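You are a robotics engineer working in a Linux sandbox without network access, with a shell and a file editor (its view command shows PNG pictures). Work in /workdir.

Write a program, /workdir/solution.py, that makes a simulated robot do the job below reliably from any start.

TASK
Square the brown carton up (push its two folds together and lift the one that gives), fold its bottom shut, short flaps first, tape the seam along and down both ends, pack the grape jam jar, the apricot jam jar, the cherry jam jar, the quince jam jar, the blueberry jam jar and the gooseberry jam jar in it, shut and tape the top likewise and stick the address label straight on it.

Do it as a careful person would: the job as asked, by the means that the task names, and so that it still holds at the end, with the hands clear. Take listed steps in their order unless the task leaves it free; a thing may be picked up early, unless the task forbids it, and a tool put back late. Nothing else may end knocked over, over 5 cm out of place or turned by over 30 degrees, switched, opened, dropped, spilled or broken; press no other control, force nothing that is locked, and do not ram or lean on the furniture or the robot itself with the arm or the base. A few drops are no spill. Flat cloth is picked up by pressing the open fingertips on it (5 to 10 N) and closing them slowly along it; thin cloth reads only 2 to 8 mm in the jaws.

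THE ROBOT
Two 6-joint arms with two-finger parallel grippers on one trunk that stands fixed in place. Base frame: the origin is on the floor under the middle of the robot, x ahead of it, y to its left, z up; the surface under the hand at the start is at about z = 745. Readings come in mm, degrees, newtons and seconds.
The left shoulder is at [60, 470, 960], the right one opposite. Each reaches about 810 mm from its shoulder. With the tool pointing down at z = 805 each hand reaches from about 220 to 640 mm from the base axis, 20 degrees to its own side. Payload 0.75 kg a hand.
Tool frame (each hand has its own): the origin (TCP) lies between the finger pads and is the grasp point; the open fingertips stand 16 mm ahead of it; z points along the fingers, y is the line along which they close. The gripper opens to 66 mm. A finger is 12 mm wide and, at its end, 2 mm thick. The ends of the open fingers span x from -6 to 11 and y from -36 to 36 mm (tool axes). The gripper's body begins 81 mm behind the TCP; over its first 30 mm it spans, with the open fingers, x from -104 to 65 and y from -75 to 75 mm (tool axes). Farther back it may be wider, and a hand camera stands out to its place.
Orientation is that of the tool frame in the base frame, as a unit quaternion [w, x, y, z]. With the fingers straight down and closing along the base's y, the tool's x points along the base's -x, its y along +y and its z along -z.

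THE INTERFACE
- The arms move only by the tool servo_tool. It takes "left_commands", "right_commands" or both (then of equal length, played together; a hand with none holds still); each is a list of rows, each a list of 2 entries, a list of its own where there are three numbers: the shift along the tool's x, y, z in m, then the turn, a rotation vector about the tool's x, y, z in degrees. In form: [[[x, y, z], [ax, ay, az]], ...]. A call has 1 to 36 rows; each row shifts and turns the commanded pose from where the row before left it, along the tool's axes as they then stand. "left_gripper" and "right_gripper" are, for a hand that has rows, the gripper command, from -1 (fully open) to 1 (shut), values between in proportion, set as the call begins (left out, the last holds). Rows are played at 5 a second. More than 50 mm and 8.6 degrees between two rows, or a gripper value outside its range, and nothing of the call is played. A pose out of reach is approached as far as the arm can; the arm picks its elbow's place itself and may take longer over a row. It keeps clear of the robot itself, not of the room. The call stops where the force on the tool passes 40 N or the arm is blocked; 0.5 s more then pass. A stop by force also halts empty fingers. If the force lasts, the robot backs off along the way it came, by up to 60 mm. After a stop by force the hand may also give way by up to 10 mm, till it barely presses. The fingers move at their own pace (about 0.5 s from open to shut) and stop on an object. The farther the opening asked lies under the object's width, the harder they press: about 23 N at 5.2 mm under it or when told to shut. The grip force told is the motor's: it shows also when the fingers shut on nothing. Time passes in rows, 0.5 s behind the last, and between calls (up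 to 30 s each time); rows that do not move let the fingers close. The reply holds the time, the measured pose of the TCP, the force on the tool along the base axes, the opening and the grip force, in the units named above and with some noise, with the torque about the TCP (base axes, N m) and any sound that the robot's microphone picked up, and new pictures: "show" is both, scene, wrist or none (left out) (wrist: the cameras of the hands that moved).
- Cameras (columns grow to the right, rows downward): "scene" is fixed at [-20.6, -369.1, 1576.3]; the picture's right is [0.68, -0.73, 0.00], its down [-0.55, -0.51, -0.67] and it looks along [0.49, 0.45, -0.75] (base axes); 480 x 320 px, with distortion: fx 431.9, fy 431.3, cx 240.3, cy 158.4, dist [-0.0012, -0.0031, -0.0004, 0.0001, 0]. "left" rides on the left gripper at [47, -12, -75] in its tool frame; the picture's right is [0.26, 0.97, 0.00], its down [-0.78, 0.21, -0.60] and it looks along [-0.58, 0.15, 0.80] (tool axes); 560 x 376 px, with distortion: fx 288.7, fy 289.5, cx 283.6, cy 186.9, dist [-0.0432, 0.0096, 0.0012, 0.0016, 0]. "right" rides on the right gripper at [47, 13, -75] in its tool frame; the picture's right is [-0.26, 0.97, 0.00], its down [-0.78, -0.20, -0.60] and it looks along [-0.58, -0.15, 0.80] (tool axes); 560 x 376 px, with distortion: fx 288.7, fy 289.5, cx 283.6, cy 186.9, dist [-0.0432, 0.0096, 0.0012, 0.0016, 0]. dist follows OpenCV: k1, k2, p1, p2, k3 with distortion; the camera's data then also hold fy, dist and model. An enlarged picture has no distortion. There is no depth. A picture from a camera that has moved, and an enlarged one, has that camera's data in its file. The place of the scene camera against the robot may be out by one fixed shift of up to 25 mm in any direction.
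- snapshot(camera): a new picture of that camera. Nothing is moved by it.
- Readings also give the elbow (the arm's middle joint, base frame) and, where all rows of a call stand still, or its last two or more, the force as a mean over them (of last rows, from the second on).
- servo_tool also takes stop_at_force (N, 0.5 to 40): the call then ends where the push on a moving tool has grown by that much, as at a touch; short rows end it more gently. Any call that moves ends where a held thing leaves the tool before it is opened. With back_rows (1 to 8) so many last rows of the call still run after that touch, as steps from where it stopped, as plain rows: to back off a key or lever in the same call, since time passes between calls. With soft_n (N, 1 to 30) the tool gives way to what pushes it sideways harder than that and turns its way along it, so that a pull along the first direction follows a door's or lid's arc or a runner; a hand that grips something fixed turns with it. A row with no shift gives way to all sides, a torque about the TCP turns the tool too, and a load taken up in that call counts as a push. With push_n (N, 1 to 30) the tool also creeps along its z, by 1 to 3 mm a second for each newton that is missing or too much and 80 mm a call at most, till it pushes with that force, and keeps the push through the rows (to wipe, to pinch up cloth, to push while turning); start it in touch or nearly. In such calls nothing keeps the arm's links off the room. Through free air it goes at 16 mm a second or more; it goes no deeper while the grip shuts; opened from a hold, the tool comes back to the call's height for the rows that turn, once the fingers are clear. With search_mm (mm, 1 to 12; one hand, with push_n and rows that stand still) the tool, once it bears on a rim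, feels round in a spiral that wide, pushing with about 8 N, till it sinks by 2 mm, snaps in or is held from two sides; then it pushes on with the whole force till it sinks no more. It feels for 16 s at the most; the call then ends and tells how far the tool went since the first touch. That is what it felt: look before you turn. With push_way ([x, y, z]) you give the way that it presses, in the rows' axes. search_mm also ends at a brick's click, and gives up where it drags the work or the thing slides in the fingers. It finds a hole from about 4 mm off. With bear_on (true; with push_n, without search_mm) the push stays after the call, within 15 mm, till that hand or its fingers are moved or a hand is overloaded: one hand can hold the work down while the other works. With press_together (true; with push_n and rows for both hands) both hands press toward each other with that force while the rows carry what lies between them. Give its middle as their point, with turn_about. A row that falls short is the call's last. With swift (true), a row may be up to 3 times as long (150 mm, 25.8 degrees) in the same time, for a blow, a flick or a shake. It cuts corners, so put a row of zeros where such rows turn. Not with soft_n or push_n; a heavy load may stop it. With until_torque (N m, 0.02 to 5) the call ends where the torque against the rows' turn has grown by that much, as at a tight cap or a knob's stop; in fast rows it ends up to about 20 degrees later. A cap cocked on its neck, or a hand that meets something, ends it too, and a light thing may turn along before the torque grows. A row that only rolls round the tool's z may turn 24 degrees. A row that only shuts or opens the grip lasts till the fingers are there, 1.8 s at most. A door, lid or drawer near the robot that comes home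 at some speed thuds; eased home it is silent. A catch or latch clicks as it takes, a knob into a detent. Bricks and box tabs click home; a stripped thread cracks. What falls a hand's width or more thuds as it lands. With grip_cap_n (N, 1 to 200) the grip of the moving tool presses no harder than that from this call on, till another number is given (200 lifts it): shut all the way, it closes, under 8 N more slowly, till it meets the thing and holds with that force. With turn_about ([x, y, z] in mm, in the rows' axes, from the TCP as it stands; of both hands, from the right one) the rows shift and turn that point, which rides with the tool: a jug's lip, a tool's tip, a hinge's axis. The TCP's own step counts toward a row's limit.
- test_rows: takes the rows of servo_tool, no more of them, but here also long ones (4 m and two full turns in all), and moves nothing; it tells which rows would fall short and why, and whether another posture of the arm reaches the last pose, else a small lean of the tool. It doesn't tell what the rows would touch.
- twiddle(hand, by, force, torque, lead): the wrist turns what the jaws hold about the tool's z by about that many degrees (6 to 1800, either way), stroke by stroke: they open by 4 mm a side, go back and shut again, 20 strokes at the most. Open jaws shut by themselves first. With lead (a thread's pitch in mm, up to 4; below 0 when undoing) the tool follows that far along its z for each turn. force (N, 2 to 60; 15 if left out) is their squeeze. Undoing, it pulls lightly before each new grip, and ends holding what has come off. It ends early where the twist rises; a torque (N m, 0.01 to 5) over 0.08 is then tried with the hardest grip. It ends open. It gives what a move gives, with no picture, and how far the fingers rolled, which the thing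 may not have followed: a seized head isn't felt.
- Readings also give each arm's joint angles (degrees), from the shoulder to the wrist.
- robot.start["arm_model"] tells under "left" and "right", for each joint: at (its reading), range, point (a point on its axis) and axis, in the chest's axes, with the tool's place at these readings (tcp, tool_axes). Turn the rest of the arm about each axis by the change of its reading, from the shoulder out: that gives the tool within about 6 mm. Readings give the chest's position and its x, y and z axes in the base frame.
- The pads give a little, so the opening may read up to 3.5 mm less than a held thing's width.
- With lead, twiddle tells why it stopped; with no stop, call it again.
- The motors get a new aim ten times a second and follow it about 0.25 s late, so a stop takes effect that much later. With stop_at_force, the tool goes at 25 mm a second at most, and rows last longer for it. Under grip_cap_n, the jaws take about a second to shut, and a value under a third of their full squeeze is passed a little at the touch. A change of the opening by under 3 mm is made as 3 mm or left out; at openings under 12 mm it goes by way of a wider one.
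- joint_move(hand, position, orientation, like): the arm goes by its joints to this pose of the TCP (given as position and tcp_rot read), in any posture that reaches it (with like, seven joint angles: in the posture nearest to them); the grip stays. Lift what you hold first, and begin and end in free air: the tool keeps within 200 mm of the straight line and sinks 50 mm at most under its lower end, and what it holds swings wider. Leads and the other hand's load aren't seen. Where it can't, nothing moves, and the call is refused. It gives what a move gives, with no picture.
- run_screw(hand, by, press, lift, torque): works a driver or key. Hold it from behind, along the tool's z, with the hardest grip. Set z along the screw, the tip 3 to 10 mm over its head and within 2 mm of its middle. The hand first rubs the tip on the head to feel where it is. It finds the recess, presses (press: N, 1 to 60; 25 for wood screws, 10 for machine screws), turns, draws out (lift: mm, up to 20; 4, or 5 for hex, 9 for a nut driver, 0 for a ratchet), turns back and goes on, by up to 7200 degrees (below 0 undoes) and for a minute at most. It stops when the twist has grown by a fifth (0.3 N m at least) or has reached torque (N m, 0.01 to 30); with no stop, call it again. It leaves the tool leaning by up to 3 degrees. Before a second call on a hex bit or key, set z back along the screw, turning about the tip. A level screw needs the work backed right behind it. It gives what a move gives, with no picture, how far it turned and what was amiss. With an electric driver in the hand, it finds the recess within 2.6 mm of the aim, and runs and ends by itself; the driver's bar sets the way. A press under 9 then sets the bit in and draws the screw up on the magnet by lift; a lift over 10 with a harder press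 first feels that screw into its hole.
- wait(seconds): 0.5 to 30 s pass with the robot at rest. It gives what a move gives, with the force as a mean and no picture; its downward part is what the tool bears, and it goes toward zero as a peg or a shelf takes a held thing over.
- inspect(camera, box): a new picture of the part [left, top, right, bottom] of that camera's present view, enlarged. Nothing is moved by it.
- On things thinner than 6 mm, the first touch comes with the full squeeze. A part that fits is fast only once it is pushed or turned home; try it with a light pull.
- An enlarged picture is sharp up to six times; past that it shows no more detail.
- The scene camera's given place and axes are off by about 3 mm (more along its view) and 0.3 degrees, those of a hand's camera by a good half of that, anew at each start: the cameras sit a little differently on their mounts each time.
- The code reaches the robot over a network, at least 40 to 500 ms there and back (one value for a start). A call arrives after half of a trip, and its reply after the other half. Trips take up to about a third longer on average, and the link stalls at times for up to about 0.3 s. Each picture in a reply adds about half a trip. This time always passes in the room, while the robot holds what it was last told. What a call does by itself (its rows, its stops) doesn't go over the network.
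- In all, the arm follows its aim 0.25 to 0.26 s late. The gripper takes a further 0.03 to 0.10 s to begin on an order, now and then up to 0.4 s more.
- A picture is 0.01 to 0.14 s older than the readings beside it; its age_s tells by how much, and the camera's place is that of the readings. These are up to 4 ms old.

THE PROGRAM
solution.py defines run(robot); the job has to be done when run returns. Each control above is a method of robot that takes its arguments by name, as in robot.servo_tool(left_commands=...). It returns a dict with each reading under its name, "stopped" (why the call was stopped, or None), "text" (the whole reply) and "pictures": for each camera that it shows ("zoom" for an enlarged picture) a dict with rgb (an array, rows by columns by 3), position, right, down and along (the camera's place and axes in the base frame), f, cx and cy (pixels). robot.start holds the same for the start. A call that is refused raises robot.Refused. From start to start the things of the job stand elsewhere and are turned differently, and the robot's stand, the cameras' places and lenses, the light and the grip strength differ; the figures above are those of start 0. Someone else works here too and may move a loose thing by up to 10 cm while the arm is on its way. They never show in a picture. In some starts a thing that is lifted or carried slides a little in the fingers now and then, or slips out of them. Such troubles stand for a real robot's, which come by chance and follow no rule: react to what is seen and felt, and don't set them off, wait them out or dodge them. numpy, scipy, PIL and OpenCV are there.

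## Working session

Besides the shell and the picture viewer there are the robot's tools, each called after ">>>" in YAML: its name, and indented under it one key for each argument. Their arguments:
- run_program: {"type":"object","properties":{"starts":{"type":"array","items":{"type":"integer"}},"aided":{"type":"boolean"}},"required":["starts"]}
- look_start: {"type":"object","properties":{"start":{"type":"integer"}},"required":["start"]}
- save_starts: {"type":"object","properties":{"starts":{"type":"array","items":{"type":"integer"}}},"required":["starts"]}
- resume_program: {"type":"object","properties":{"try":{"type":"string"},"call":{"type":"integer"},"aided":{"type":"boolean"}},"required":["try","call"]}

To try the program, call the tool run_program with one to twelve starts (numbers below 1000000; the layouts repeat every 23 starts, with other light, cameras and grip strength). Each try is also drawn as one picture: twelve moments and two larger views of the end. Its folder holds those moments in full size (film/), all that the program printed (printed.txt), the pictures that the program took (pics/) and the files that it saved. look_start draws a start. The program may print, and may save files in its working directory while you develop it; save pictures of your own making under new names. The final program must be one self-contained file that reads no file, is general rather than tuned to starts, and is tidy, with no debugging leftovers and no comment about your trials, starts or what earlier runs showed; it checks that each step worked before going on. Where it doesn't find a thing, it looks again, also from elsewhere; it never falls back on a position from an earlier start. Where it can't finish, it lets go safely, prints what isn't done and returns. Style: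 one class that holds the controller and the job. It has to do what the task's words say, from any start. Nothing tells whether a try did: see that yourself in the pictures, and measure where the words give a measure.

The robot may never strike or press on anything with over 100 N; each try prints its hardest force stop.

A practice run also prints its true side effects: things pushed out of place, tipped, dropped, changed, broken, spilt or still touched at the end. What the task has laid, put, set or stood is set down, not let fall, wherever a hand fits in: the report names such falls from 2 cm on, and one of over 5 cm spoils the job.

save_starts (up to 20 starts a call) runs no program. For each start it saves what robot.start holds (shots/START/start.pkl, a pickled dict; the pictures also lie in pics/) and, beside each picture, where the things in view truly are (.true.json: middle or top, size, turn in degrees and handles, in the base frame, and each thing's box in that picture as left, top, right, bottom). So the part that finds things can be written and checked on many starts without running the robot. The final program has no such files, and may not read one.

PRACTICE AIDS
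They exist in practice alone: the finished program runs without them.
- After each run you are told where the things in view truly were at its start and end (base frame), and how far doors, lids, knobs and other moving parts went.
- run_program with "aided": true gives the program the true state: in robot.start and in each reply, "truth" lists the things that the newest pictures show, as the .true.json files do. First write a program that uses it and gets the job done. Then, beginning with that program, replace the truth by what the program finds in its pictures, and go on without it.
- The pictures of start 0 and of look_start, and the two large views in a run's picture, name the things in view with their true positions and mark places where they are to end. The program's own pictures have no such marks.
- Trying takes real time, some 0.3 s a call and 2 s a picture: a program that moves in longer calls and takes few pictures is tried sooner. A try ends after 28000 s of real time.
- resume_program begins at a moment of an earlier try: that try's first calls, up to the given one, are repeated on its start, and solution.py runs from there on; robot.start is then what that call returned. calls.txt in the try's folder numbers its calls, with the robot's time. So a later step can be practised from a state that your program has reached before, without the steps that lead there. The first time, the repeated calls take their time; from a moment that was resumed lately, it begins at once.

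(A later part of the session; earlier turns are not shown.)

```bash
cd /workdir && sed -n 1,430p p5_job.py
```

```text
    # ------------------------------------------------------------------ setting the carton up

    def site(self, points, x, y, enough=40):
        """A place near this one where the points that belong to it keep well clear of everything."""
        places = [vec(x + dx, y + dy) for dx in range(-10, 21, 5) for dy in range(-120, 36, 5)]
        return max(places, key=lambda place: min(gaps(points(place), self.fixed()).min(), enough)
                   - 0.2 * np.linalg.norm(place - vec(x, y)))

    def at_work(self, state):
        """The carton upright where both hands have room to work on it, and the right arm can run the gun along it."""
        def placed(place):
            return changed(state, place, WORK_YAW + place[1] / 10, 0)

        def points(place):
            return np.r_[outline(placed(place)), skin([block((-135, -32, 0), (140, 32, 60), *carton_pose(placed(place)))])]

        return placed(self.site(points, 335, 10, 14))

    def opening(self, state):
        """The hand that hooks the flat in this state, its poses and the pinning hand's, and how well all that suits."""
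        value, side = gaps(outline(state), self.fixed()).min() + 4, 1 if state[1] > 0 else -1
        if value < 0:
            return None, None, None, value - 50
        hooks, pins = HANDS[::side]
        hook, hook_room = self.choose(hooks, partial(hooking, side), product((-35, -15), (45, 55, 65)),
                                      [(state, 0, 10), (state, 0), (state, 40), (state, 90)])
        pin, pin_room = self.choose(pins, partial(pinning, side, state),
                                    product((45, 35), (0, -15, 15, -30, 30, 45), (1, -1)),
                                    [(145, 30), (140, 0), (100, 0)], width=0)
        return side, hook, pin, min(value, hook_room, pin_room, self.standing_up(changed(state, skew=39))[1])

    def lay_out(self):
        """Slide the flat to where both hands can work on it, its folds near and far."""
        places = [changed(self.box, vec(x, side * y) + 170 * heading(side * yaw)[:2], side * yaw)
                  for x, y, yaw, side in product((198, 212), range(15, 96, 10), (0, 5, 10, 15), (1, -1))]
        places.sort(key=lambda state: abs(abs(state[1]) - 55) + 3 * abs(abs(state[2]) - 4) + abs(state[0] - 368)
                    + 0.3 * abs(state[1] - self.box[1]))
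        goal, value = best(places, lambda state: self.opening(state)[-1], enough=8)
        self.note("GOAL", goal[:3], round(value))
        for slides in range(7):
            room = self.opening(self.box)[-1] if abs(wrap(self.box[2])) < 20 else -99
            if room > min(3, value - 3) - 1.5 * slides or not self.slide(goal) and room > -8:
                return
        raise RuntimeError("the flat carton won't slide into place")

    def way_to_slide(self, goal):
        """Search for a way to slide the flat to the goal; gives the first grip on it and the states that it passes."""
        start, cell = self.box, vec(14, 14, 8)
        target = np.r_[goal[:2] - start[:2], wrap(goal[2] - start[2])] / cell
        grips = [(facing, left, right) for facing in (0, 90, 180, 270) for left in range(-70, 136, 34)
                 for right in (left, left - 34, left + 34) if max(abs(left), abs(right)) < (136 if facing % 180 else 75)]

        def state(node):
            return start + np.r_[cell * node, np.zeros(10)]

        @cache
        def free(node):
            return gaps(outline(state(node)), self.fixed()).min()

        @cache
        def fits(node, hand, facing, along):
            return best((-1, 1), lambda roll: self.suits(hand, [squeezing(hand, facing, along, roll, state(node), 6)])[0])[1]

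        def room(node, grip):
            if free(node) < min(3, free((0, 0, 0))) or sin(state(node)[2] + grip[0]) < 0.1:
                return -99
            return min(max(free(node), 0), *[fits(node, hand, grip[0], along) for hand, along in zip(HANDS, grip[1:])])

        queue, seen = [(0, 0, (((0, 0, 0), grip),)) for grip in grips], set()
        while queue and len(seen) < 30000:
            _, cost, way = heappop(queue)
            node, grip = way[-1]
            if way[-1] in seen or seen.add(way[-1]) or room(node, grip) < -4:
                continue
            if abs(node - target).max() <= 0.5:
                leg = [state(node) for node, _ in takewhile(lambda part: part[1] == way[0][1], way)]
                self.note("WAY", len(seen), round(cost), [(state(n)[:3].round().tolist(), g) for (n, g), (_, h) in zip(way, way[1:] + ((0, 0),)) if g != h])
                return way[0][1], leg[1:] + [goal] * (len(leg) == len(way))
            cost += max(0, 8 - room(node, grip)) / 3 + abs(grip[1] - grip[2]) / 200
            moves = [(tuple(a + b for a, b in zip(node, by)), grip, np.linalg.norm(by))
                     for by in product((-1, 0, 1), repeat=3)]
            for near, other, length in moves + [(node, other, 6) for other in grips if node != (0, 0, 0)]:
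                heappush(queue, (cost + length + 3 * np.linalg.norm(near - target), cost + length, (*way, (near, other))))
        return None, []

    def slide(self, goal):
        """Squeeze the flat between both hands, and slide it as far toward the goal as one grip allows, if any does."""
        start, (grip, path) = self.box, self.way_to_slide(goal)
        for count in range(len(path), 0, -1):
            path = path[:count]
            found = [self.choose(hand, partial(squeezing, hand, grip[0], along), [(-1,), (1,)],
                                 [(state, 6) for state in (start, *path)]) for hand, along in zip(HANDS, grip[1:])]
            if min(value for _, value in found) > -6:
                break
        else:
            self.find_carton()
            return False
        hands = {hand: maker for hand, (maker, _) in zip(HANDS, found)}
        self.go_both(hands, [(start, 10, 40), (path[-1],)])
        self.confirm()

        def squeeze(state, force):
            return {hand: SIDE[hand] * force * heading(state[2] + grip[0]) for hand in HANDS}

        self.move_both(hands, (start, 9, 12), (start, 9), grip=66, step=8)
        self.move_both(hands, (start, -2), step=2, pushes=squeeze(start, 7))
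        self.move_both(hands, *[(state, -2) for state in path], step=8, pushes=squeeze(path[-1], 7))
        self.move_both(hands, (path[-1], 8), step=3, pushes=squeeze(start, 0))
        self.move_both(hands, (path[-1], 15, 50))
        self.find_carton(path[-1], start)
        return True

    def open_up(self):
        """Pin the flat's lower side down, push the far fold against the pin and lift it."""
        self.lay_out()
        flat, (_, u, v) = self.box, ground(self.box)
        side, hooking_at, pin = self.opening(flat)[:3]
        (hooks, pins), pull, hook = HANDS[::side], unit(u + 0.28 * side * v), partial(hooking_at, flat)
        self.go(pins, pin(145, 30), pin(100, 0))
        self.go(hooks, moved(hook(0, 10), 40 * EZ), hook(90))
        self.confirm()
        self.move(pins, pin(140, 8), grip=0)
        self.move(pins, pin(140, -7), step=2)
        level = self.lag(pins)[2] - 7
        self.note("table", round(level, 1))
        self.move(pins, pin(140, level + 5.5), pin(126, level + 5.5), step=2)
        self.settle(pins, 1)
        self.move(pins, pin(114, level + 5.5), pin(111, level + 3), pin(108, level - 1), step=2)
        self.note("landed", round(self.lag(pins)[2] - 1, 1))
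        self.move(pins, pin(108, level + 2), push=-10 * EZ)
        hook = partial(hooking_at, self.confirm(hooks))
        self.move(hooks, moved(hook(0, 10), 12 * EZ), hook(0, 10), step=4, grip=66)
        self.move(hooks, hook(0), step=3, push=-4 * pull)
        self.move(hooks, hook(6), hook(12), step=4)
        self.note_state()
        self.move(pins, pin(100, level + 2), step=3, push=4 * side * v - 10 * EZ)
        self.play({hand: [self.aim(hand)] * 3 for hand in HANDS}, pushes={pins: 5 * pull - 25 * EZ, hooks: -10 * pull})
        self.move(hooks, hook(18, 0, 136), hook(25, 0, 136), step=4)
        self.note_state()
        self.move(hooks, *[hook(angle, 3, 130) for angle in range(30, 91, 5)], step=12)
        self.note_state()
        self.move(hooks, *[hook(angle, 3, 130) for angle in range(85, 34, -5)], hook(35, 25), step=15, push=0 * EZ)
        self.move(pins, pin(100, level + 10), pin(145, 30), push=0 * EZ)
        self.find_carton(changed(flat, flat[:2] - 15 * u[:2], skew=39), flat)
        if self.box[4] < 20:
            raise RuntimeError("the carton stays flat")

    def standing(self, skew):
        """The tube upright with its folds left and right, where it has room to be squeezed."""
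        states = [carton(0, 0, 90 - diagonal(angle)[1], 0, angle) for angle in (skew, 90, 135)]
        points = outline(*states)
        return changed(states[0], self.site(lambda place: points + vec(*place, 0), 345, 40))

    def standing_up(self, lying):
        """The right hand's poses that stand the lying tube up, its state then, and how well the poses suit."""
        end = self.standing(lying[4])
        option, value = best(product((-65, -80), (0, -15, 15), (25, 35), (1, -1)),
                             lambda o: self.suits("right", carrying(lying, end, 90, 2, *o))[0])
        return (option and carrying(lying, end, 90, 2, *option), end), value

    def pinch(self, hand):
        if not 0.8 < self.grip(hand, 0) < 9:
            raise RuntimeError("the jaws missed the flap")

    def carry(self, hand, poses, end):
        """Take the carton by a flap and set it down in another state."""
        if not poses:
            raise RuntimeError(f"the {hand} hand can't reach the flap")
        self.go(hand, *poses)
        self.confirm()
        self.move(hand, poses[1], step=15, grip=66)
        self.pinch(hand)
        self.way_back[hand] = partial(self.retrace, hand, poses[1:-1])
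        self.move(hand, *poses[2:-2])
        self.move(hand, poses[-2], step=3)
        self.release(hand)
        self.note_state()
        self.grip(hand, 30)
        self.move(hand, poses[-1])
        self.find_carton(end, self.box)

    def turn_to(self, place, yaw):
        """Lift the upright carton a little by a long flap, and set it down at this place and yaw, or halfway there."""
        start = self.box
        turns = sorted((wrap(yaw - start[2]), wrap(yaw + 180 - start[2])), key=abs)
        options = [(hand, changed(start, place, start[2] + share * turn), 35, flap, along, lean, 0, roll)
                   for share in (1, 0.5) for turn in turns if abs(turn) < 125 for lean in (0, 15, -15)
                   for along in (0, -40, 40) for hand in HANDS for flap in (2, 0) for roll in (1, -1)]
        (hand, *option), _ = best(options, lambda o: self.suits(o[0], carrying(start, *o[1:]))[0], 6)
        self.note("TURN", hand, option[0][:3], option[1:], round(_))
        self.carry(hand, carrying(start, *option), option[0])

    def square_up(self):
        """Squeeze the two folds toward each other, farther each time, until the tube springs back square."""
        def room(hand):
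            poses = [cradling(hand, self.box, *key) for key in ((self.box[4], 70), (self.box[4],), (150,))]
            return self.suits(hand, poses)[0]

        farthest = 142
        for _ in range(6):
            tube, skew = self.box, self.box[4]
            if skew > 85:
                return
            if abs(fold_line(tube) - 90) > 25 or min(map(room, HANDS)) < -5:
                upright = self.standing(skew)
                self.turn_to(upright[:2], upright[2])
                continue
            hands = {hand: partial(cradling, hand, tube) for hand in HANDS}
            self.go_both(hands, [(skew, 70), (skew,), (150,)])
            self.confirm()
            self.move_both(hands, (skew, 8), grip=60, step=15)
            self.move_both(hands, (skew, 5), grip=26)
            self.move_both(hands, *[(angle, -4) for angle in np.linspace(skew, farthest, 12)], step=10)
            self.note_state()
            self.call("wait", seconds=6)
            self.move_both(hands, *[(angle,) for angle in np.linspace(farthest, 80, 7)], (80, 40), step=10)
            self.find_carton(changed(tube, yaw=tube[2] + diagonal(skew)[1] - diagonal(90)[1], skew=90), tube)
            farthest += 5 * (self.box[4] > 65)
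        raise RuntimeError("the carton won't stay square")

    def clasp(self, hands, path, steps):
        """Take the carton between both hands by its end walls, and let it go again; the path's keys are for `tipping`."""
        self.go_both(hands, path)
        self.confirm()
        legs = [(path[1:2], 12, 0), (path[2:3], 2, 7), *[(path[a:b], step, 7) for a, b, step in steps],
                (path[-2:-1], 1, 0), (path[-1:], 12, 0)]
        for keys, step, force in legs:
            self.move_both(hands, *keys, step=step, grip=66,
                           pushes={hand: -SIDE[hand] * force * heading(keys[0][1]) for hand in HANDS})
            self.note_state()

    def shove(self, place, yaw):
        """Slide the upright carton between both hands to this place and yaw, or part of the way."""
        M = self.upright()[0] + 10 * EZ
        way = np.r_[place - M[:2], 0, wrap(yaw - self.box[2])]

        def keys(share, swing):
            points = [(M + t * way[:3], self.box[2] + t * way[3], swing) for t in np.linspace(0, share, 5)]
            (start, *first), (end, *last) = points[0], points[-1]
            return [(start + 40 * EZ, *first, 35), (start, *first, 8), *[(*point, 0) for point in points],
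                    (end, *last, 5), (end + 40 * EZ, *last, 35)]

        def planned(*option):
            return {hand: self.choose(hand, partial(tipping, hand), [(1,), (-1,)], keys(*option)) for hand in HANDS}

        option, value = best(product((1, 0.5), (0, -20, 20, -40, 40)),
                             lambda option: min(found[1] for found in planned(*option).values()), 3)
        self.note("SHOVE", way, option, round(value))
        if value < -8:
            raise RuntimeError("the hands have no room round the carton")
        self.clasp({hand: found[0] for hand, found in planned(*option).items()}, keys(*option), [(3, 7, 5)])
        self.find_carton(changed(self.box, M[:2] + option[0] * way[:2], self.box[2] + option[0] * way[3]), self.box)

    def centre(self, loaded=False, slack=1.7):
        """Bring the upright carton to where both hands and the tape gun have room."""
        for _ in range(3):
            goal, light = self.at_work(self.box), not loaded and max(self.box[5], self.box[7]) < 15
            off = max(np.linalg.norm(self.box[:2] - goal[:2]) / 11, abs(wrap(2 * (self.box[2] - goal[2]))) / 4)
            if off < slack:
                return
            (self.turn_to if light else self.shove)(goal[:2], goal[2])

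    def set_up(self):
        """From whatever state the flat carton has got to, make it a square tube that stands on its flaps."""
        if self.box[4] < 20:
            self.open_up()
        if self.box[3] > 45:
            found, value = self.standing_up(self.box)
            self.note("STAND", found[1][:3], round(value))
            self.carry("right", *found)
        if self.box[3] > 45:
            raise RuntimeError("the carton doesn't stand")
        self.square_up()
        self.centre(slack=1)

    # ------------------------------------------------------------------ flaps

    def upright(self):
        """The upright carton's middle, and the ways along it (away from the robot) and across it."""
        if abs(wrap(self.box[2] - WORK_YAW)) > 90:
            self.box = np.r_[self.box[:2], wrap(self.box[2] + 180), self.box[3:5],
                             np.roll(self.box[5:].reshape(2, 4), 2, 1).ravel()]
        return carton_pose(self.box)[0], *ground(self.box)[1:]

    def roll_flap(self, flap, farthest, rest):
        """Take a flap in the jaws, roll it to an angle and let it go at another; unlike a push, that shifts nothing."""
        self.upright()
        first, blocks = self.box[5 + flap], self.fixed() + plates(self.box)[5 - flap % 2:8:2]

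        def rolling(hand, along, lean, roll, angle, back=0):
            return backed(pinching(self.box, flap, angle, 25, along, lean, roll), back)

        def score(option):
            poses = [rolling(*option, *key) for key in ((first, 70), (first,), ((first + farthest) / 2,), (farthest,))]
            return self.suits(option[0], poses, blocks, 30)[0]

        option, value = best(product(HANDS[::1 if flap > 1 else -1], (0, 15, -15), (0, 10, -10, 20, -20), (1, -1)), score, 6)
        self.note("ROLL", option, round(value))
        hand, roll = option[0], partial(rolling, *option)
        self.go(hand, roll(first, 70), roll(farthest))
        self.confirm()
        self.move(hand, roll(first), step=15, grip=44)
        self.pinch(hand)
        self.move(hand, *map(roll, np.linspace(first, farthest, 10)), push=-6 * EZ)
        self.note_state()
        self.move(hand, *map(roll, np.linspace(farthest, rest, 4)[1:]), push=0 * EZ)
        self.grip(hand, 30)
        self.move(hand, roll(rest - 2, 75))
        self.find_carton(changed(self.box, upper=np.where(np.arange(4) == flap, rest, self.box[5:9])))

    def crease_short_flaps(self, deepest):
        """Fold each short flap in beyond level while the other hand backs the carton, and let it spring back."""
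        for flap in (0, 2, 1, 3):
            self.upright()
            if flap % 2 == 0 and self.box[5 + flap] > 18:
                self.roll_flap(flap, -35, -10)
            if flap % 2 and self.box[5 + flap] < 15:
                self.roll_flap(flap, 48, 24)
        M, u, _ = self.upright()
        first = {"left": self.box[8], "right": self.box[6]}
        options = list(product((20, 30), (0, 10, -10, 20, -20, 30, -30), (1, -1)))
        hands = {hand: self.plan(hand, partial(folding, M, -SIDE[hand] * u, False, 44, 0), options,
                                 [(first[hand], 95, 18), (0, 15), (45, 50), (90, 50), (deepest, 50)]) for hand in HANDS}
        for hand in HANDS:
            self.go(hand, hands[hand](first[hand], 95, 18), hands[hand](90, 50))
        self.confirm()
        self.play({hand: line(self.aim(hand), [hands[hand](first[hand], 55, out) for out in (18, 4)], 12)
                   for hand in HANDS}, dict.fromkeys(HANDS, 44))
        for hand in HANDS:
            sweep = [hands[hand](angle, 54) for angle in np.linspace(first[hand], deepest, 9)]
            self.move(hand, *sweep, *sweep[:1:-1], step=12)
        self.move_both(hands, (20, 95, 10))
        self.find_carton(changed(self.box, upper=(self.box[5], 55, self.box[7], 55)))
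        if min(self.box[6], self.box[8]) < 30:
            raise RuntimeError("a short flap stays up")

    def hold_short_flaps(self):
        """The open right hand holds both short flaps down, one under each finger; returns its pose over them."""
        M, u, v = self.upright()
        left = partial(folding, M, u, False, 0, 20, 35, 0, 1)
        right = partial(folding, M, -u, False, 66, 15, 0, -14, -1)
        self.go("left", left(20, 85), left(90, 42))
        self.go("right", right(30, 90), right(92, 66), moved(right(92, 67), 60 * EZ))
        self.confirm()
        self.move("left", left(45, 50), left(70, 44), left(93, 42), step=12, grip=0)
        self.move("right", right(35, 55), right(45, 52), right(70, 52), right(92, 54), step=12, grip=66)
        self.move("right", moved(right(92, 69), -3 * EZ), step=5, push=-6 * EZ - 2 * u)
        goal = self.aim("right")
        for _ in range(3):
            short = (self.measured("right")[0] - goal[0]) @ u
            if short > 2:
                self.shift("right", -0.8 * short * u, step=3)
        self.move("left", left(70, 44), left(45, 50), left(10, 95, 10), step=12)
        self.box = changed(self.box, upper=(self.box[5], 90, self.box[7], 90))
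        self.note_state()
        return moved(right(92, 67), 70 * EZ)

    def start_long_flap(self, empty):
        """The left hand folds its long flap over the short ones; gives the poses by which it lets go again.

        The empty carton would slide away from a push, so there the jaws take the flap and roll it.
        """
        (M, _, v), beside = self.upright(), self.fixed() + self.other_arm("left")
        if empty:
            roll = self.plan("left", lambda along, lean, roll, angle: pinching(self.box, 2, angle, 16, along, lean, roll),
                             product((-70, -55), (55, 45), (1, -1)), [(0,), (25,), (45,)], beside)
            self.go("left", backed(roll(0), 70), roll(65))
            self.move("left", roll(0), step=15, grip=40)
            self.pinch("left")
            self.move("left", *map(roll, range(5, 46, 5)), push=-8 * EZ)
            return [roll(55), roll(65)], [roll(55), roll(45), roll(35)], backed(roll(30), 70)
        push = self.plan("left", partial(creeping, M, -v), product((-60, -75), (50, 35, 65), (-1, 1)),
                         [(0, 95, 25), (0, 58), (48, 52), (65, 52)], beside, 0)
        self.go("left", push(0, 95, 25), push(65, 52))
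        self.move("left", push(0, 62, 20), step=12, grip=0)
        self.move("left", *[push(angle, 60) for angle in (0, 8, 15, 22, 30)], push(40, 55), push(48, 52), step=8)
        return [push(65, 52)], [push(45, 55), push(25, 60)], push(10, 95, 10)

    def shut_flaps(self, empty):
        """Shut the upper flaps, short ones first; the left hand ends astride the seam and holds them."""
        fresh = (self.box[5:9] < (25, 45, 25, 45)).any()
        if fresh:
            self.crease_short_flaps(115 if empty else 106)
            above = self.hold_short_flaps()
            onward, back, away = self.start_long_flap(empty)
            self.note("LONG", self.lag("left"), self.last["left_gripper_width"])
            if np.linalg.norm(self.lag("left")) > 16 or self.last["left_gripper_width"] > 10:
                raise RuntimeError("a short flap is in the long one's way")
            self.move("right", above, step=12, push=0 * EZ)
            self.move("left", *onward, step=8, push=-12 * EZ * empty)
            self.box = changed(self.box, upper=(self.box[5], 90, 65, 90))
            self.note_state()
        M, u, v = self.upright()

        def pushing(middle, side, roll, angle, radius, out=0):
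            return folding(M, v, True, 0, np.interp(angle, (60, 90), (middle, -45)), 30, side, roll, angle, radius, out)

        right = self.plan("right", pushing, product((15, 0, -15), (0, 10, -10, 20, -20, 30, -30), (-1, 1)),
                          [(0, 95, 30), (0, 50), (45, 50), (90, 50)], self.fixed() + self.other_arm("right"), 0)
        self.go("right", right(0, 95, 30), right(90, 50))
        self.move("right", right(0, 60, 20), step=12, grip=0)
        self.move("right", *[right(angle, 61) for angle in (0, 8, 15, 22, 30)], right(45, 55), right(60, 52), step=8)
        self.note_state()
        self.move("right", right(75, 50), right(90, 48), step=8, push=-15 * EZ)
        self.note_state()
        if fresh:
            self.move("left", *back, step=8, push=0 * EZ)
            self.grip("left", 30)
            self.move("left", away)
        self.box = changed(self.box, upper=(85, 90, 32, 90))
        self.note_state()

        def astride(along, side, roll, angle, radius, out=0):
            return creeping(M, -v, along, side, roll, angle, radius, out - 33, 0)

        left = self.plan("left", astride, product((-15, -25), (50, 40, 60), (-1, 1)), [(0, 100, 5), (30, 52), (90, 38)],
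                         self.fixed() + self.other_arm("left"))
        self.go("left", left(0, 100, 5), left(90, 38))
        self.grip("left", 66)
        self.move("left", left(10, 55), left(30, 52), left(45, 48), left(60, 44), step=10)
        self.move("left", left(75, 41), left(90, 38), step=6, push=-25 * EZ)
        self.note_state()
        if abs(self.lag("left")[2]) > 8:
            raise RuntimeError("the flaps don't lie flat")
        self.move("right", right(70, 55), moved(right(60, 55), 60 * EZ - 50 * v), step=12, push=0 * EZ)
        self.find_carton(changed(self.box, upper=SHUT), changed(self.box, upper=(52, 85, 85, 85)), hands=["right"])
        if not is_shut(self.box):
            raise RuntimeError("a flap has sprung open")
```

```bash
cd /workdir && sed -n 431,860p p5_job.py
```

```text
    # ------------------------------------------------------------------ tape

    def holding_gun(self, place, axes, spot=np.zeros(3)):
        """The right hand's pose that has this spot of the gun at the place, and the gun's axes so."""
        point, R = seat_of(self.seat)
        return place + axes @ (point - spot), axes @ R

    def resting_gun(self, height=0, nose=0):
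        """The pose that holds the gun at or above its place; with its nose up, the wrist keeps from going straight."""
        x, y, yaw = self.places["tape gun"]
        return self.holding_gun(vec(x, y, GUN_LEVEL + height), rot(EZ, yaw) @ rot(EY, -nose))

    def taping(self, along, height, tilt, shift=0):
        """The pose that has the gun's roller so far along the seam from its middle, and so high above it."""
        M, u, _ = self.upright()
        return self.holding_gun(M + along * u + (HINGE[0] + BOARD / 2 + height) * EZ + shift, gun_axes(u, tilt), ROLLER)

    def take_gun(self):
        """Take the tape gun by its handle, and hold it ready beyond the carton's far end."""
        home, slipped = self.places["tape gun"], "tape gun" not in self.things
        yaw = home[2]
        self.find("right", "tape gun", yaw, 80 * heading(yaw) - 30 * EZ, rises=(75, 66), distances=(320, 350))
        self.seat = GRASP
        pose = self.resting_gun()
        self.go("right", backed(pose, 70), pose)
        self.move("right", backed(pose, 35), grip=56)
        self.confirm_thing("right", "tape gun")
        self.settle("right", 1.5)
        self.move("right", pose, step=10)
        if not 14 < self.grip("right", 0) < 28:
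            raise RuntimeError("the jaws missed the tape gun")
        self.things.pop("tape gun")
        self.way_back["right"] = self.put_gun
        self.bear_gun(GRASP + vec(-1, 0, 1.5))
        self.shift("right", 30 * EZ, step=6)
        self.move("right", self.resting_gun(70, 18), step=12, turn=3)
        if slipped:
            self.places["tape gun"] = home
        self.go("right", *[self.taping(*key) for key in ((135, 50, -19), (135, -40, -19), (0, 12, -25), (-115, -50, -50))])
        self.see_gun()
        if abs(self.seat - GRASP).max() > 7:
            raise RuntimeError("the tape gun has slid in the jaws")

    def bear_gun(self, seat):
        point, R = seat_of(seat)
        self.seat, self.load["right"] = seat, (GUN_MASS, (GUN_CENTRE - point) @ R, (skin(GUN, 30) - point) @ R)

    def see_gun(self):
        """See how the gun sits in the jaws now."""
        seat, support = fit_seat(self.view("right"))
        self.note_seat(seat, support)
        if borne_out(support) > 0.17:
            self.bear_gun(seat)

    def put_gun(self):
        self.see_gun()
        if np.linalg.norm((self.aim("right")[0] - self.resting_gun()[0])[:2]) > 50:
            self.go("right", self.resting_gun(70, 18), self.resting_gun(25), self.resting_gun())
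            self.see_gun()
        pose = self.resting_gun()
        self.move("right", self.resting_gun(25))
        self.move("right", pose, step=4)
        self.release("right")
        self.move("right", pose, pose, pose)
        self.grip("right", 56)
        self.move("right", moved(backed(pose, 60), 20 * EZ))
        self.put("tape gun", self.places["tape gun"])

    def run_tape(self):
        """Roll tape up the far wall, along the seam and down the near wall, and cut it there."""
        (M, u, v), (point, R) = self.upright(), seat_of(self.seat)
        spot, shift = (ROLLER - point) @ R, np.zeros(3)

        def roll(*keys, step=6, push=None):
            self.move("right", *[self.taping(*key, shift) for key in keys], step=step, turn=3, about=spot,
                      push=None if push is None else push[0] * u + push[1] * EZ)
            self.note_roller(M + 50.25 * EZ + shift, u)

        self.heard = ""
        for press in (7, 9, 11):
            roll((135, 25, -19), (135, -40, -19), step=15, push=(0, 0))
            roll((121, -40, -19), (116, -40, -19), step=3)
            shift += self.bear("right", -press * u, spot)
            roll((116, -10, -19), step=5)
            roll((116, 4, -19), (109, 16, -19), step=4, push=(-1, 0))
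            if "rip" in self.heard:
                break
            self.note("NO RIP")
        roll((92, 17, -19), (92, 12, -19), step=4, push=(0, 0))
        shift += self.bear("right", -12 * EZ, spot)
        roll((50, 12, -19), step=8)
        self.hold_aside(M, u, v)
        roll((-40, 12, -25), (-95, 12, -40), step=10)
        roll((-108, 12, -45), step=4, push=(-2, -8))
        roll((-122, 8, -48), (-126, -4, -51), step=4, push=(0, 0))
        roll((-122, -14, -55), (-116, -14, -55), step=2)
        shift += self.bear("right", 6 * u, spot, 6)
        roll((-116, -40, -55), step=4)
        for farther in (0, 2, 4):
            roll((-115, -42 - farther, -48), (farther / 2 - 114, -42 - farther, farther - 36))
            if "snap" in self.heard:
                break
            self.note("NO SNAP")
        roll((-126, -38, -36), push=(0, 0))
        roll((-136, -10, -36), (-140, 30, -30))
        self.note("heard", self.heard)
        self.shift("left", 60 * EZ, push=0 * EZ)
        roll((-100, 55, -28), (0, 55, -25), (135, 50, -19), step=20)

    def hold_aside(self, M, u, v):
        """The left hand leaves the seam and holds the carton down beside it."""
        def pressing(roll, height):
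            return tips_at(M + 52 * v - 15 * u + (HINGE[0] + 5 + height) * EZ, frame(slant(-v, 45), y=roll * u))

        side = self.plan("left", pressing, [(1,), (-1,)], [(50,), (0,)])
        self.move("left", *[moved(self.aim("left"), by) for by in (15 * EZ, 60 * EZ - 30 * u + 60 * v)],
                  step=12, push=0 * EZ)
        self.go("left", side(50), side(0))
        self.move("left", side(0), step=8)
        self.move("left", side(-1), side(-1), push=-25 * EZ)

    def taped(self):
        """Look at the shut carton from both ends: does tape run along the seam and down them?"""
        M, u, v = self.upright()
        top, seams, walls = M + (HINGE[0] + BOARD / 2) * EZ, [], []

        def covered(points):
            pixels = project(view, points[:, None] + vec(-50, -42, 42, 50, -10, 0, 10)[:, None] * v)
            yellow = sample(likeness(view, "card"), pixels)[..., 3]
            return np.median(yellow[:, 4:], 1) - np.median(yellow[:, :4], 1) > 0.15

        for hand in HANDS:
            end = SIDE[hand] * u
            view = self.look(hand, top + 80 * end, yaw_of(-end) - 30 * SIDE[hand], (45, 55), (280, 240))
            self.park(hand)
            seams.append(covered(top + np.arange(-88, 89, 8)[:, None] * u))
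            walls.append(covered(top + (LONG + BOARD) * end - np.arange(10, 31, 5)[:, None] * EZ).mean())
            self.note_views("taped", [view])
        self.note("  tape", np.any(seams, 0).mean(), walls)
        return np.any(seams, 0).mean() > 0.9 and min(walls) > 0.7

    def close_end(self, empty):
        """Shut the upper flaps and tape them; a strip that falls short gets another over it, up to three."""
        while not (self.strips[empty] and is_shut(self.box) and self.taped()):
            self.find_carton(self.box, *[changed(self.box, upper=SPRUNG)] * bool(is_shut(self.box)))
            if self.strips[empty] >= 3:
                if not is_shut(self.box):
                    raise RuntimeError("the tape doesn't hold the flaps")
                print("The tape may fall short of an end.")
                return
            self.centre(not empty)
            self.shut_flaps(empty)
            self.mark("shut%d" % empty)
            self.tape_end(empty)

    def tape_end(self, empty):
        self.persist(self.take_gun, partial(self.let_go, "right"))
        self.run_tape()
        self.strips[empty] += 1
        self.put_gun()
        self.find_carton()

    # ------------------------------------------------------------------ turning over

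    def righting(self, lying):
        """A hand and its poses that stand the carton from its side on its shut end, and how well they suit."""
        end, walls = self.at_work(lying), plates(lying)[:4]

        def score(option):
            poses = carrying(lying, end, 5, 2, 0, *option[1:])
            return min(self.suits(option[0], poses, width=50)[0], self.suits(option[0], poses[:2], walls, 50)[0] + 10)

        option, value = best(product(HANDS, (30, 15, 0, -15, -30), (30, 22), (1, -1)), score)
        self.note("righting", option, round(value))
        return option and (option[0], carrying(lying, end, 5, 2, 0, *option[1:]), end), value

    def tip_over(self):
        """Lift the carton by its end walls near an upper edge, and lay it on its side as it swings round."""
        M, _, v = self.upright()
        yaw, corner = self.box[2], M - 56 * v + 34 * EZ

        def lying(x, y, turned):
            return carton(x, y, turned, 90, 180 - self.box[4], lower=SHUT)

        def keys(x, y, turned):
            end, across = vec(x, y, TABLE + 129.5) + 34 * heading(turned + 90), heading(turned + 90)
            return [(corner + 40 * EZ, yaw, -25, 15), (corner, yaw, -25, 8), (corner, yaw, -25, 0),
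                    (corner + 25 * EZ, yaw, -25, 0), (end - 80 * across + 80 * EZ, turned, -25, 0)] + [
                (end - 80 * (1 - t) * across + 80 * (1 - t**1.6) * EZ, turned, 15 - 25 * t, 0)
                for t in np.linspace(0, 1, 7)] + [(end, turned, -10, 4), (end + 50 * EZ, turned, -20, 20)]

        def planned(*place):
            return {hand: self.choose(hand, partial(tipping, hand), [(1,), (-1,)], keys(*place)) for hand in HANDS}

        def score(place):
            value = gaps(outline(lying(*place)), self.fixed()).min()
            if value > 0:
                value = min(value, *[found[1] for found in planned(*place).values()])
            return min(value, self.righting(lying(*place))[1]) if value > 0 else value - 20

        places = sorted(product((380, 365, 395, 350), range(-55, 86, 20), (-60, -50, -70, -80)),
                        key=lambda place: abs(place[0] - 380) + abs(place[1] - M[1] - 5) + 2 * abs(place[2] + 60))
        place, value = best(places, score, enough=6)
        self.note("TIP", place, round(value))
        self.clasp({hand: found[0] for hand, found in planned(*place).items()}, keys(*place),
                   [(3, 4, 6), (4, 5, 10), (5, 12, 10)])
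        self.find_carton(lying(*place), self.box)

    def turn_over(self):
        """From whatever state the carton has got to, stand it on its taped end."""
        if self.box[3] < 45 and not is_shut(self.box, lower=True):
            self.centre()
            self.tip_over()
        if self.box[3] > 45:
            found, value = self.righting(self.box)
            if value < -8:
                raise RuntimeError("no hand reaches the lying carton's flap")
            self.carry(*found)
        if self.box[3] > 45 or not is_shut(self.box, lower=True):
            raise RuntimeError("the carton hasn't turned over")

    # ------------------------------------------------------------------ packing

    def spread_flaps(self):
        """Bend the short flaps outward, to make room for the hand."""
        self.upright()

        def rolling(flap, farthest, lean, roll, share, back=0):
            return backed(pinching(self.box, flap, -share * farthest, 29, 0, lean, roll), back)

        hands = {hand: self.plan(hand, partial(rolling, 2 - SIDE[hand]), product((55, 45), (0, -15, 15, -30, 30, -45), (1, -1)),
                                 [(0, 60), (0,), (0.5,), (1,), (0.55, 50)]) for hand in HANDS}
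        self.go_both(hands, [(0, 60), (1,)])
        self.confirm()
        self.move_both(hands, (0,), grip=44)
        self.move_both(hands, (0,), (0,), (0,), grip=0)
        self.move_both(hands, *zip(np.linspace(0.1, 1, 10)), pushes=dict.fromkeys(HANDS, -3 * EZ))
        self.move_both(hands, *zip(np.linspace(0.9, 0.55, 5)), pushes=dict.fromkeys(HANDS, 0 * EZ))
        self.move_both(hands, (0.55,), (0.55,), grip=30)
        self.move_both(hands, (0.55, 55))
        self.find_carton(changed(self.box, upper=(0, -27, 0, -27)))

    def pack(self, name):
        """Lift a jar from where it stands, and stand it in its place in the carton."""
        along, across = SLOTS[JARS.index(name)]
        self.centre(name != JARS[0])
        if min(self.box[6], self.box[8]) > -15:
            self.spread_flaps()
        self.find("left", name, yaw_of(self.places[name] - self.arm["left"][1]))
        others = self.fixed(name)

        def lid(height=0):
            M, u, v = self.upright()
            place = M + np.interp(height, (105, 170), (62 * along, 31 * along - 31)) * u + 31 * across * v
            return vec(*place[:2], TABLE + (7.5 if along else 3.5) + JAR_HEIGHT + height)

        def in_carton(lean, height):
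            _, u, v = self.upright()
            return tips_at(lid(height) - 14 * EZ, rot(u, lean * across) @ rot(v, -11 * along) @ frame(-EZ, x=-across * v))

        def jar(turn, height):
            return tips_at(self.places[name] + (height - 14) * EZ, rot(EZ, turn) @ slot(0)[1])

        def poses(turn):
            return [jar(turn, 45), jar(turn, 0), jar(turn, 170), slot(170), slot(105), slot(0)]

        if np.linalg.norm(self.places[name] - lid()) > 14:
            slot = self.plan("left", in_carton, [(10,), (16,), (21,)], [(170,), (105,), (0,)], [])
            turn, _ = best(sorted(range(-170, 181, 10), key=abs), lambda turn: self.suits("left", poses(turn), others)[0], 6)
            self.go("left", *poses(turn))
            self.places[name] = self.confirm_thing("left", name)
            self.move("left", jar(turn, 20))
            self.settle("left")
            self.move("left", jar(turn, 0), step=8)
            if not 40 < self.grip("left", 0) < 56:
                raise RuntimeError(f"the jaws missed the {name} jam jar")
            self.load["left"] = 0.15, vec(0, 0, 30), NO_LOAD[2]
            self.way_back["left"] = partial(self.retrace, "left", poses(turn)[1:])
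            self.move("left", jar(turn, 20), step=8)
            self.move("left", jar(turn, 170), slot(170), step=30)
            self.box = self.confirm("right")
            self.move("left", slot(105))
            self.settle("left")
            self.move("left", slot(15), step=12)
            self.move("left", slot(-2), step=4)
            self.release("left")
            self.put(name, lid())
            self.grip("left", 57)
            self.move("left", slot(105), step=15)
            self.note_jars()
            self.confirm_thing("left", name)
            self.move("left", slot(150), step=15)
        self.things.pop(name)

    # ------------------------------------------------------------------ label

    def stick_label(self):
        """Peel the label off its feeder, lay it along the carton's top and wipe it down."""
        M, u, v = self.upright()
        self.find("right", "label", self.places["label"][2] + 20, rises=(70, 60), distances=(260, 300))
        middle, way = vec(*self.places["label"][:2], LABEL_LEVEL), heading(self.places["label"][2])

        def taking(turn, roll, along, height):
            R = frame(slant(rot(EZ, turn) @ way, 65), x=roll * np.cross(EZ, way))
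            return tips_at(middle + (along - LABEL_LENGTH / 2) * way + height * EZ, R)

        def laying(turn, roll, along, height):
            R = rot(v, 5) @ rot(EZ, yaw_of(u) - yaw_of(way)) @ taking(turn, roll, 0, 0)[1]
            return tips_at(self.on_label(along, height), R)

        def wiping(lean, turn, roll, along, height):
            return tips_at(self.on_label(along, height + 2), frame(slant(rot(EZ, turn) @ -v, lean), y=roll * v))

        def score(option):
            poses = [taking(*option, *key) for key in ((-40, 15), (13, 0), (25, 95))]
            return min(self.suits("right", poses, self.fixed("label") + plates(self.box), 30)[0],
                       self.suits("right", [laying(*option, -18, 110), laying(*option, -85, 30)], width=30)[0])

        option, value = best(product((30, 15, 0, 45, -15, 60), (1, -1)), score)
        self.note("LABEL", option, round(value))
        take, lay = partial(taking, *option), partial(laying, *option)
        wipe = self.plan("left", wiping, product((30, 20, 10), (0, 20, -20, 40), (1, -1)),
                         [(50, 110), (45, 0), (-50, 0)], width=0)
        self.go("right", take(-40, 15), take(13, 0), take(25, 95))
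        self.move("right", take(-15, 3), step=10, grip=26)
        self.confirm_thing("right", "label")
        self.settle("right")
        self.move("right", take(13, 0), step=6)
        self.grip("right", 0)
        self.move("right", take(13, 15), take(16, 35), take(22, 60), take(25, 95), step=5)
        self.way_back["right"] = partial(self.retrace, "right", [take(13, 0), take(16, 35), take(25, 95)])
        self.box = self.confirm("left")
        self.go("left", wipe(50, 110), wipe(45, 0), wipe(-50, 0))
        self.go("right", lay(-18, 110), lay(-41, 24))
        self.move("right", lay(-18, 80))
        self.release("right")
        self.move("right", *[lay(*key) for key in ((-18, 62), (-27, 50), (-36, 36), (-41, 24))], step=5)
        self.move("left", wipe(45, 12), grip=0)
        self.move("left", wipe(45, -1), step=4, push=-8 * EZ)
        self.move("left", wipe(10, -1), step=8)
        self.grip("right", 14)
        self.move("right", lay(-55, 22), lay(-85, 35), step=5)
        self.shift("right", 60 * EZ - 80 * EY)
        self.move("left", wipe(-50, -1), step=8)
        self.shift("left", 100 * EZ, push=0 * EZ)

    def on_label(self, along, height):
        """A point over the line on the carton's top along which the label is to lie."""
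        M, u, v = self.upright()
        return M + along * u - 25 * v + (HINGE[0] + BOARD / 2 + height) * EZ

    def labelled(self):
        """Does the label lie on the carton's top?"""
        middle = self.on_label(0, 0)
        place, support = locate([self.view(hand) for hand in HANDS], "white", partial(label_shape, height=middle[2]),
                                vec(*middle[:2], self.box[2]), (10, 10, 6), 48, range(-30, 31, 6))
        self.note_label(place, support)
        if borne_out(support) > 0.4 and abs(place[2] - self.box[2]) > 10:
            print("The label lies askew.")
        return borne_out(support) > 0.4

    def label(self):
        if not self.labelled():
            self.stick_label()
            self.find_carton()
            if not self.labelled():
                raise RuntimeError("the label isn't on the carton")

    # ------------------------------------------------------------------ the job

    def retrace(self, hand, poses):
        """Bring what the hand holds back along the way that it came."""
        poses = line(poses[0], poses, 10)
        here = np.argmin([np.linalg.norm(p - self.aim(hand)[0]) for p, _ in poses])
        self.move(hand, *poses[here::-1], push=0 * EZ)

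    def let_go(self, *hands):
        """Put back what the hands hold, open them, and draw them off the work."""
        for hand in hands or HANDS:
            if hand in self.way_back:
                with suppress(RuntimeError):
                    self.shift(hand, 15 * EZ, push=0 * EZ)
                self.way_back[hand]()
                self.release(hand)
            self.grip(hand, self.last[hand + "_gripper_width"] + 25, push=0 * EZ)
            ways = [moved(backed(self.aim(hand), back), up * EZ) for back, up in ((45, 25), (0, 50), (35, 0))]
            way, value = best(ways, lambda way: self.suits(hand, [self.aim(hand), way], [], q=self.q[hand])[0], 0)
            if value > -10:
                self.move(hand, way, step=12)

    def recover(self):
        self.let_go()
        if "unseen" not in self.things:
            self.find_carton()

    def persist(self, step, recover, tries=5):
        """Do a step; after trouble, recover and try it again."""
        for attempt in range(tries):
            try:
                if attempt:
                    recover()
                return step()
            except (RuntimeError, self.robot.Refused) as trouble:
                print("Trouble:", trouble)
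                self.note_trouble(trouble)
        raise RuntimeError("it failed too often")

    def steps(self):
        return [("finding the things", self.find_things),
                ("squaring the carton up", self.set_up),
                ("shutting and taping its bottom", partial(self.close_end, True)),
                ("turning it over", self.turn_over),
                *[(f"packing the {name} jam jar", partial(self.pack, name)) for name in JARS],
                ("shutting and taping its top", partial(self.close_end, False)),
                ("sticking the label on", self.label)]

    def work(self):
        steps = self.steps()
        with suppress(RuntimeError):
            while steps:
                self.persist(steps[0][1], self.recover)
                steps.pop(0)
        for ending in [self.let_go] * bool(steps) + [partial(self.park, hand) for hand in HANDS]:
            with suppress(RuntimeError, self.robot.Refused):
                ending()
        print("Not done: " + "; ".join(name for name, _ in steps) if steps else "The parcel is done.")


def run(robot):
    Packer(robot).work()
```

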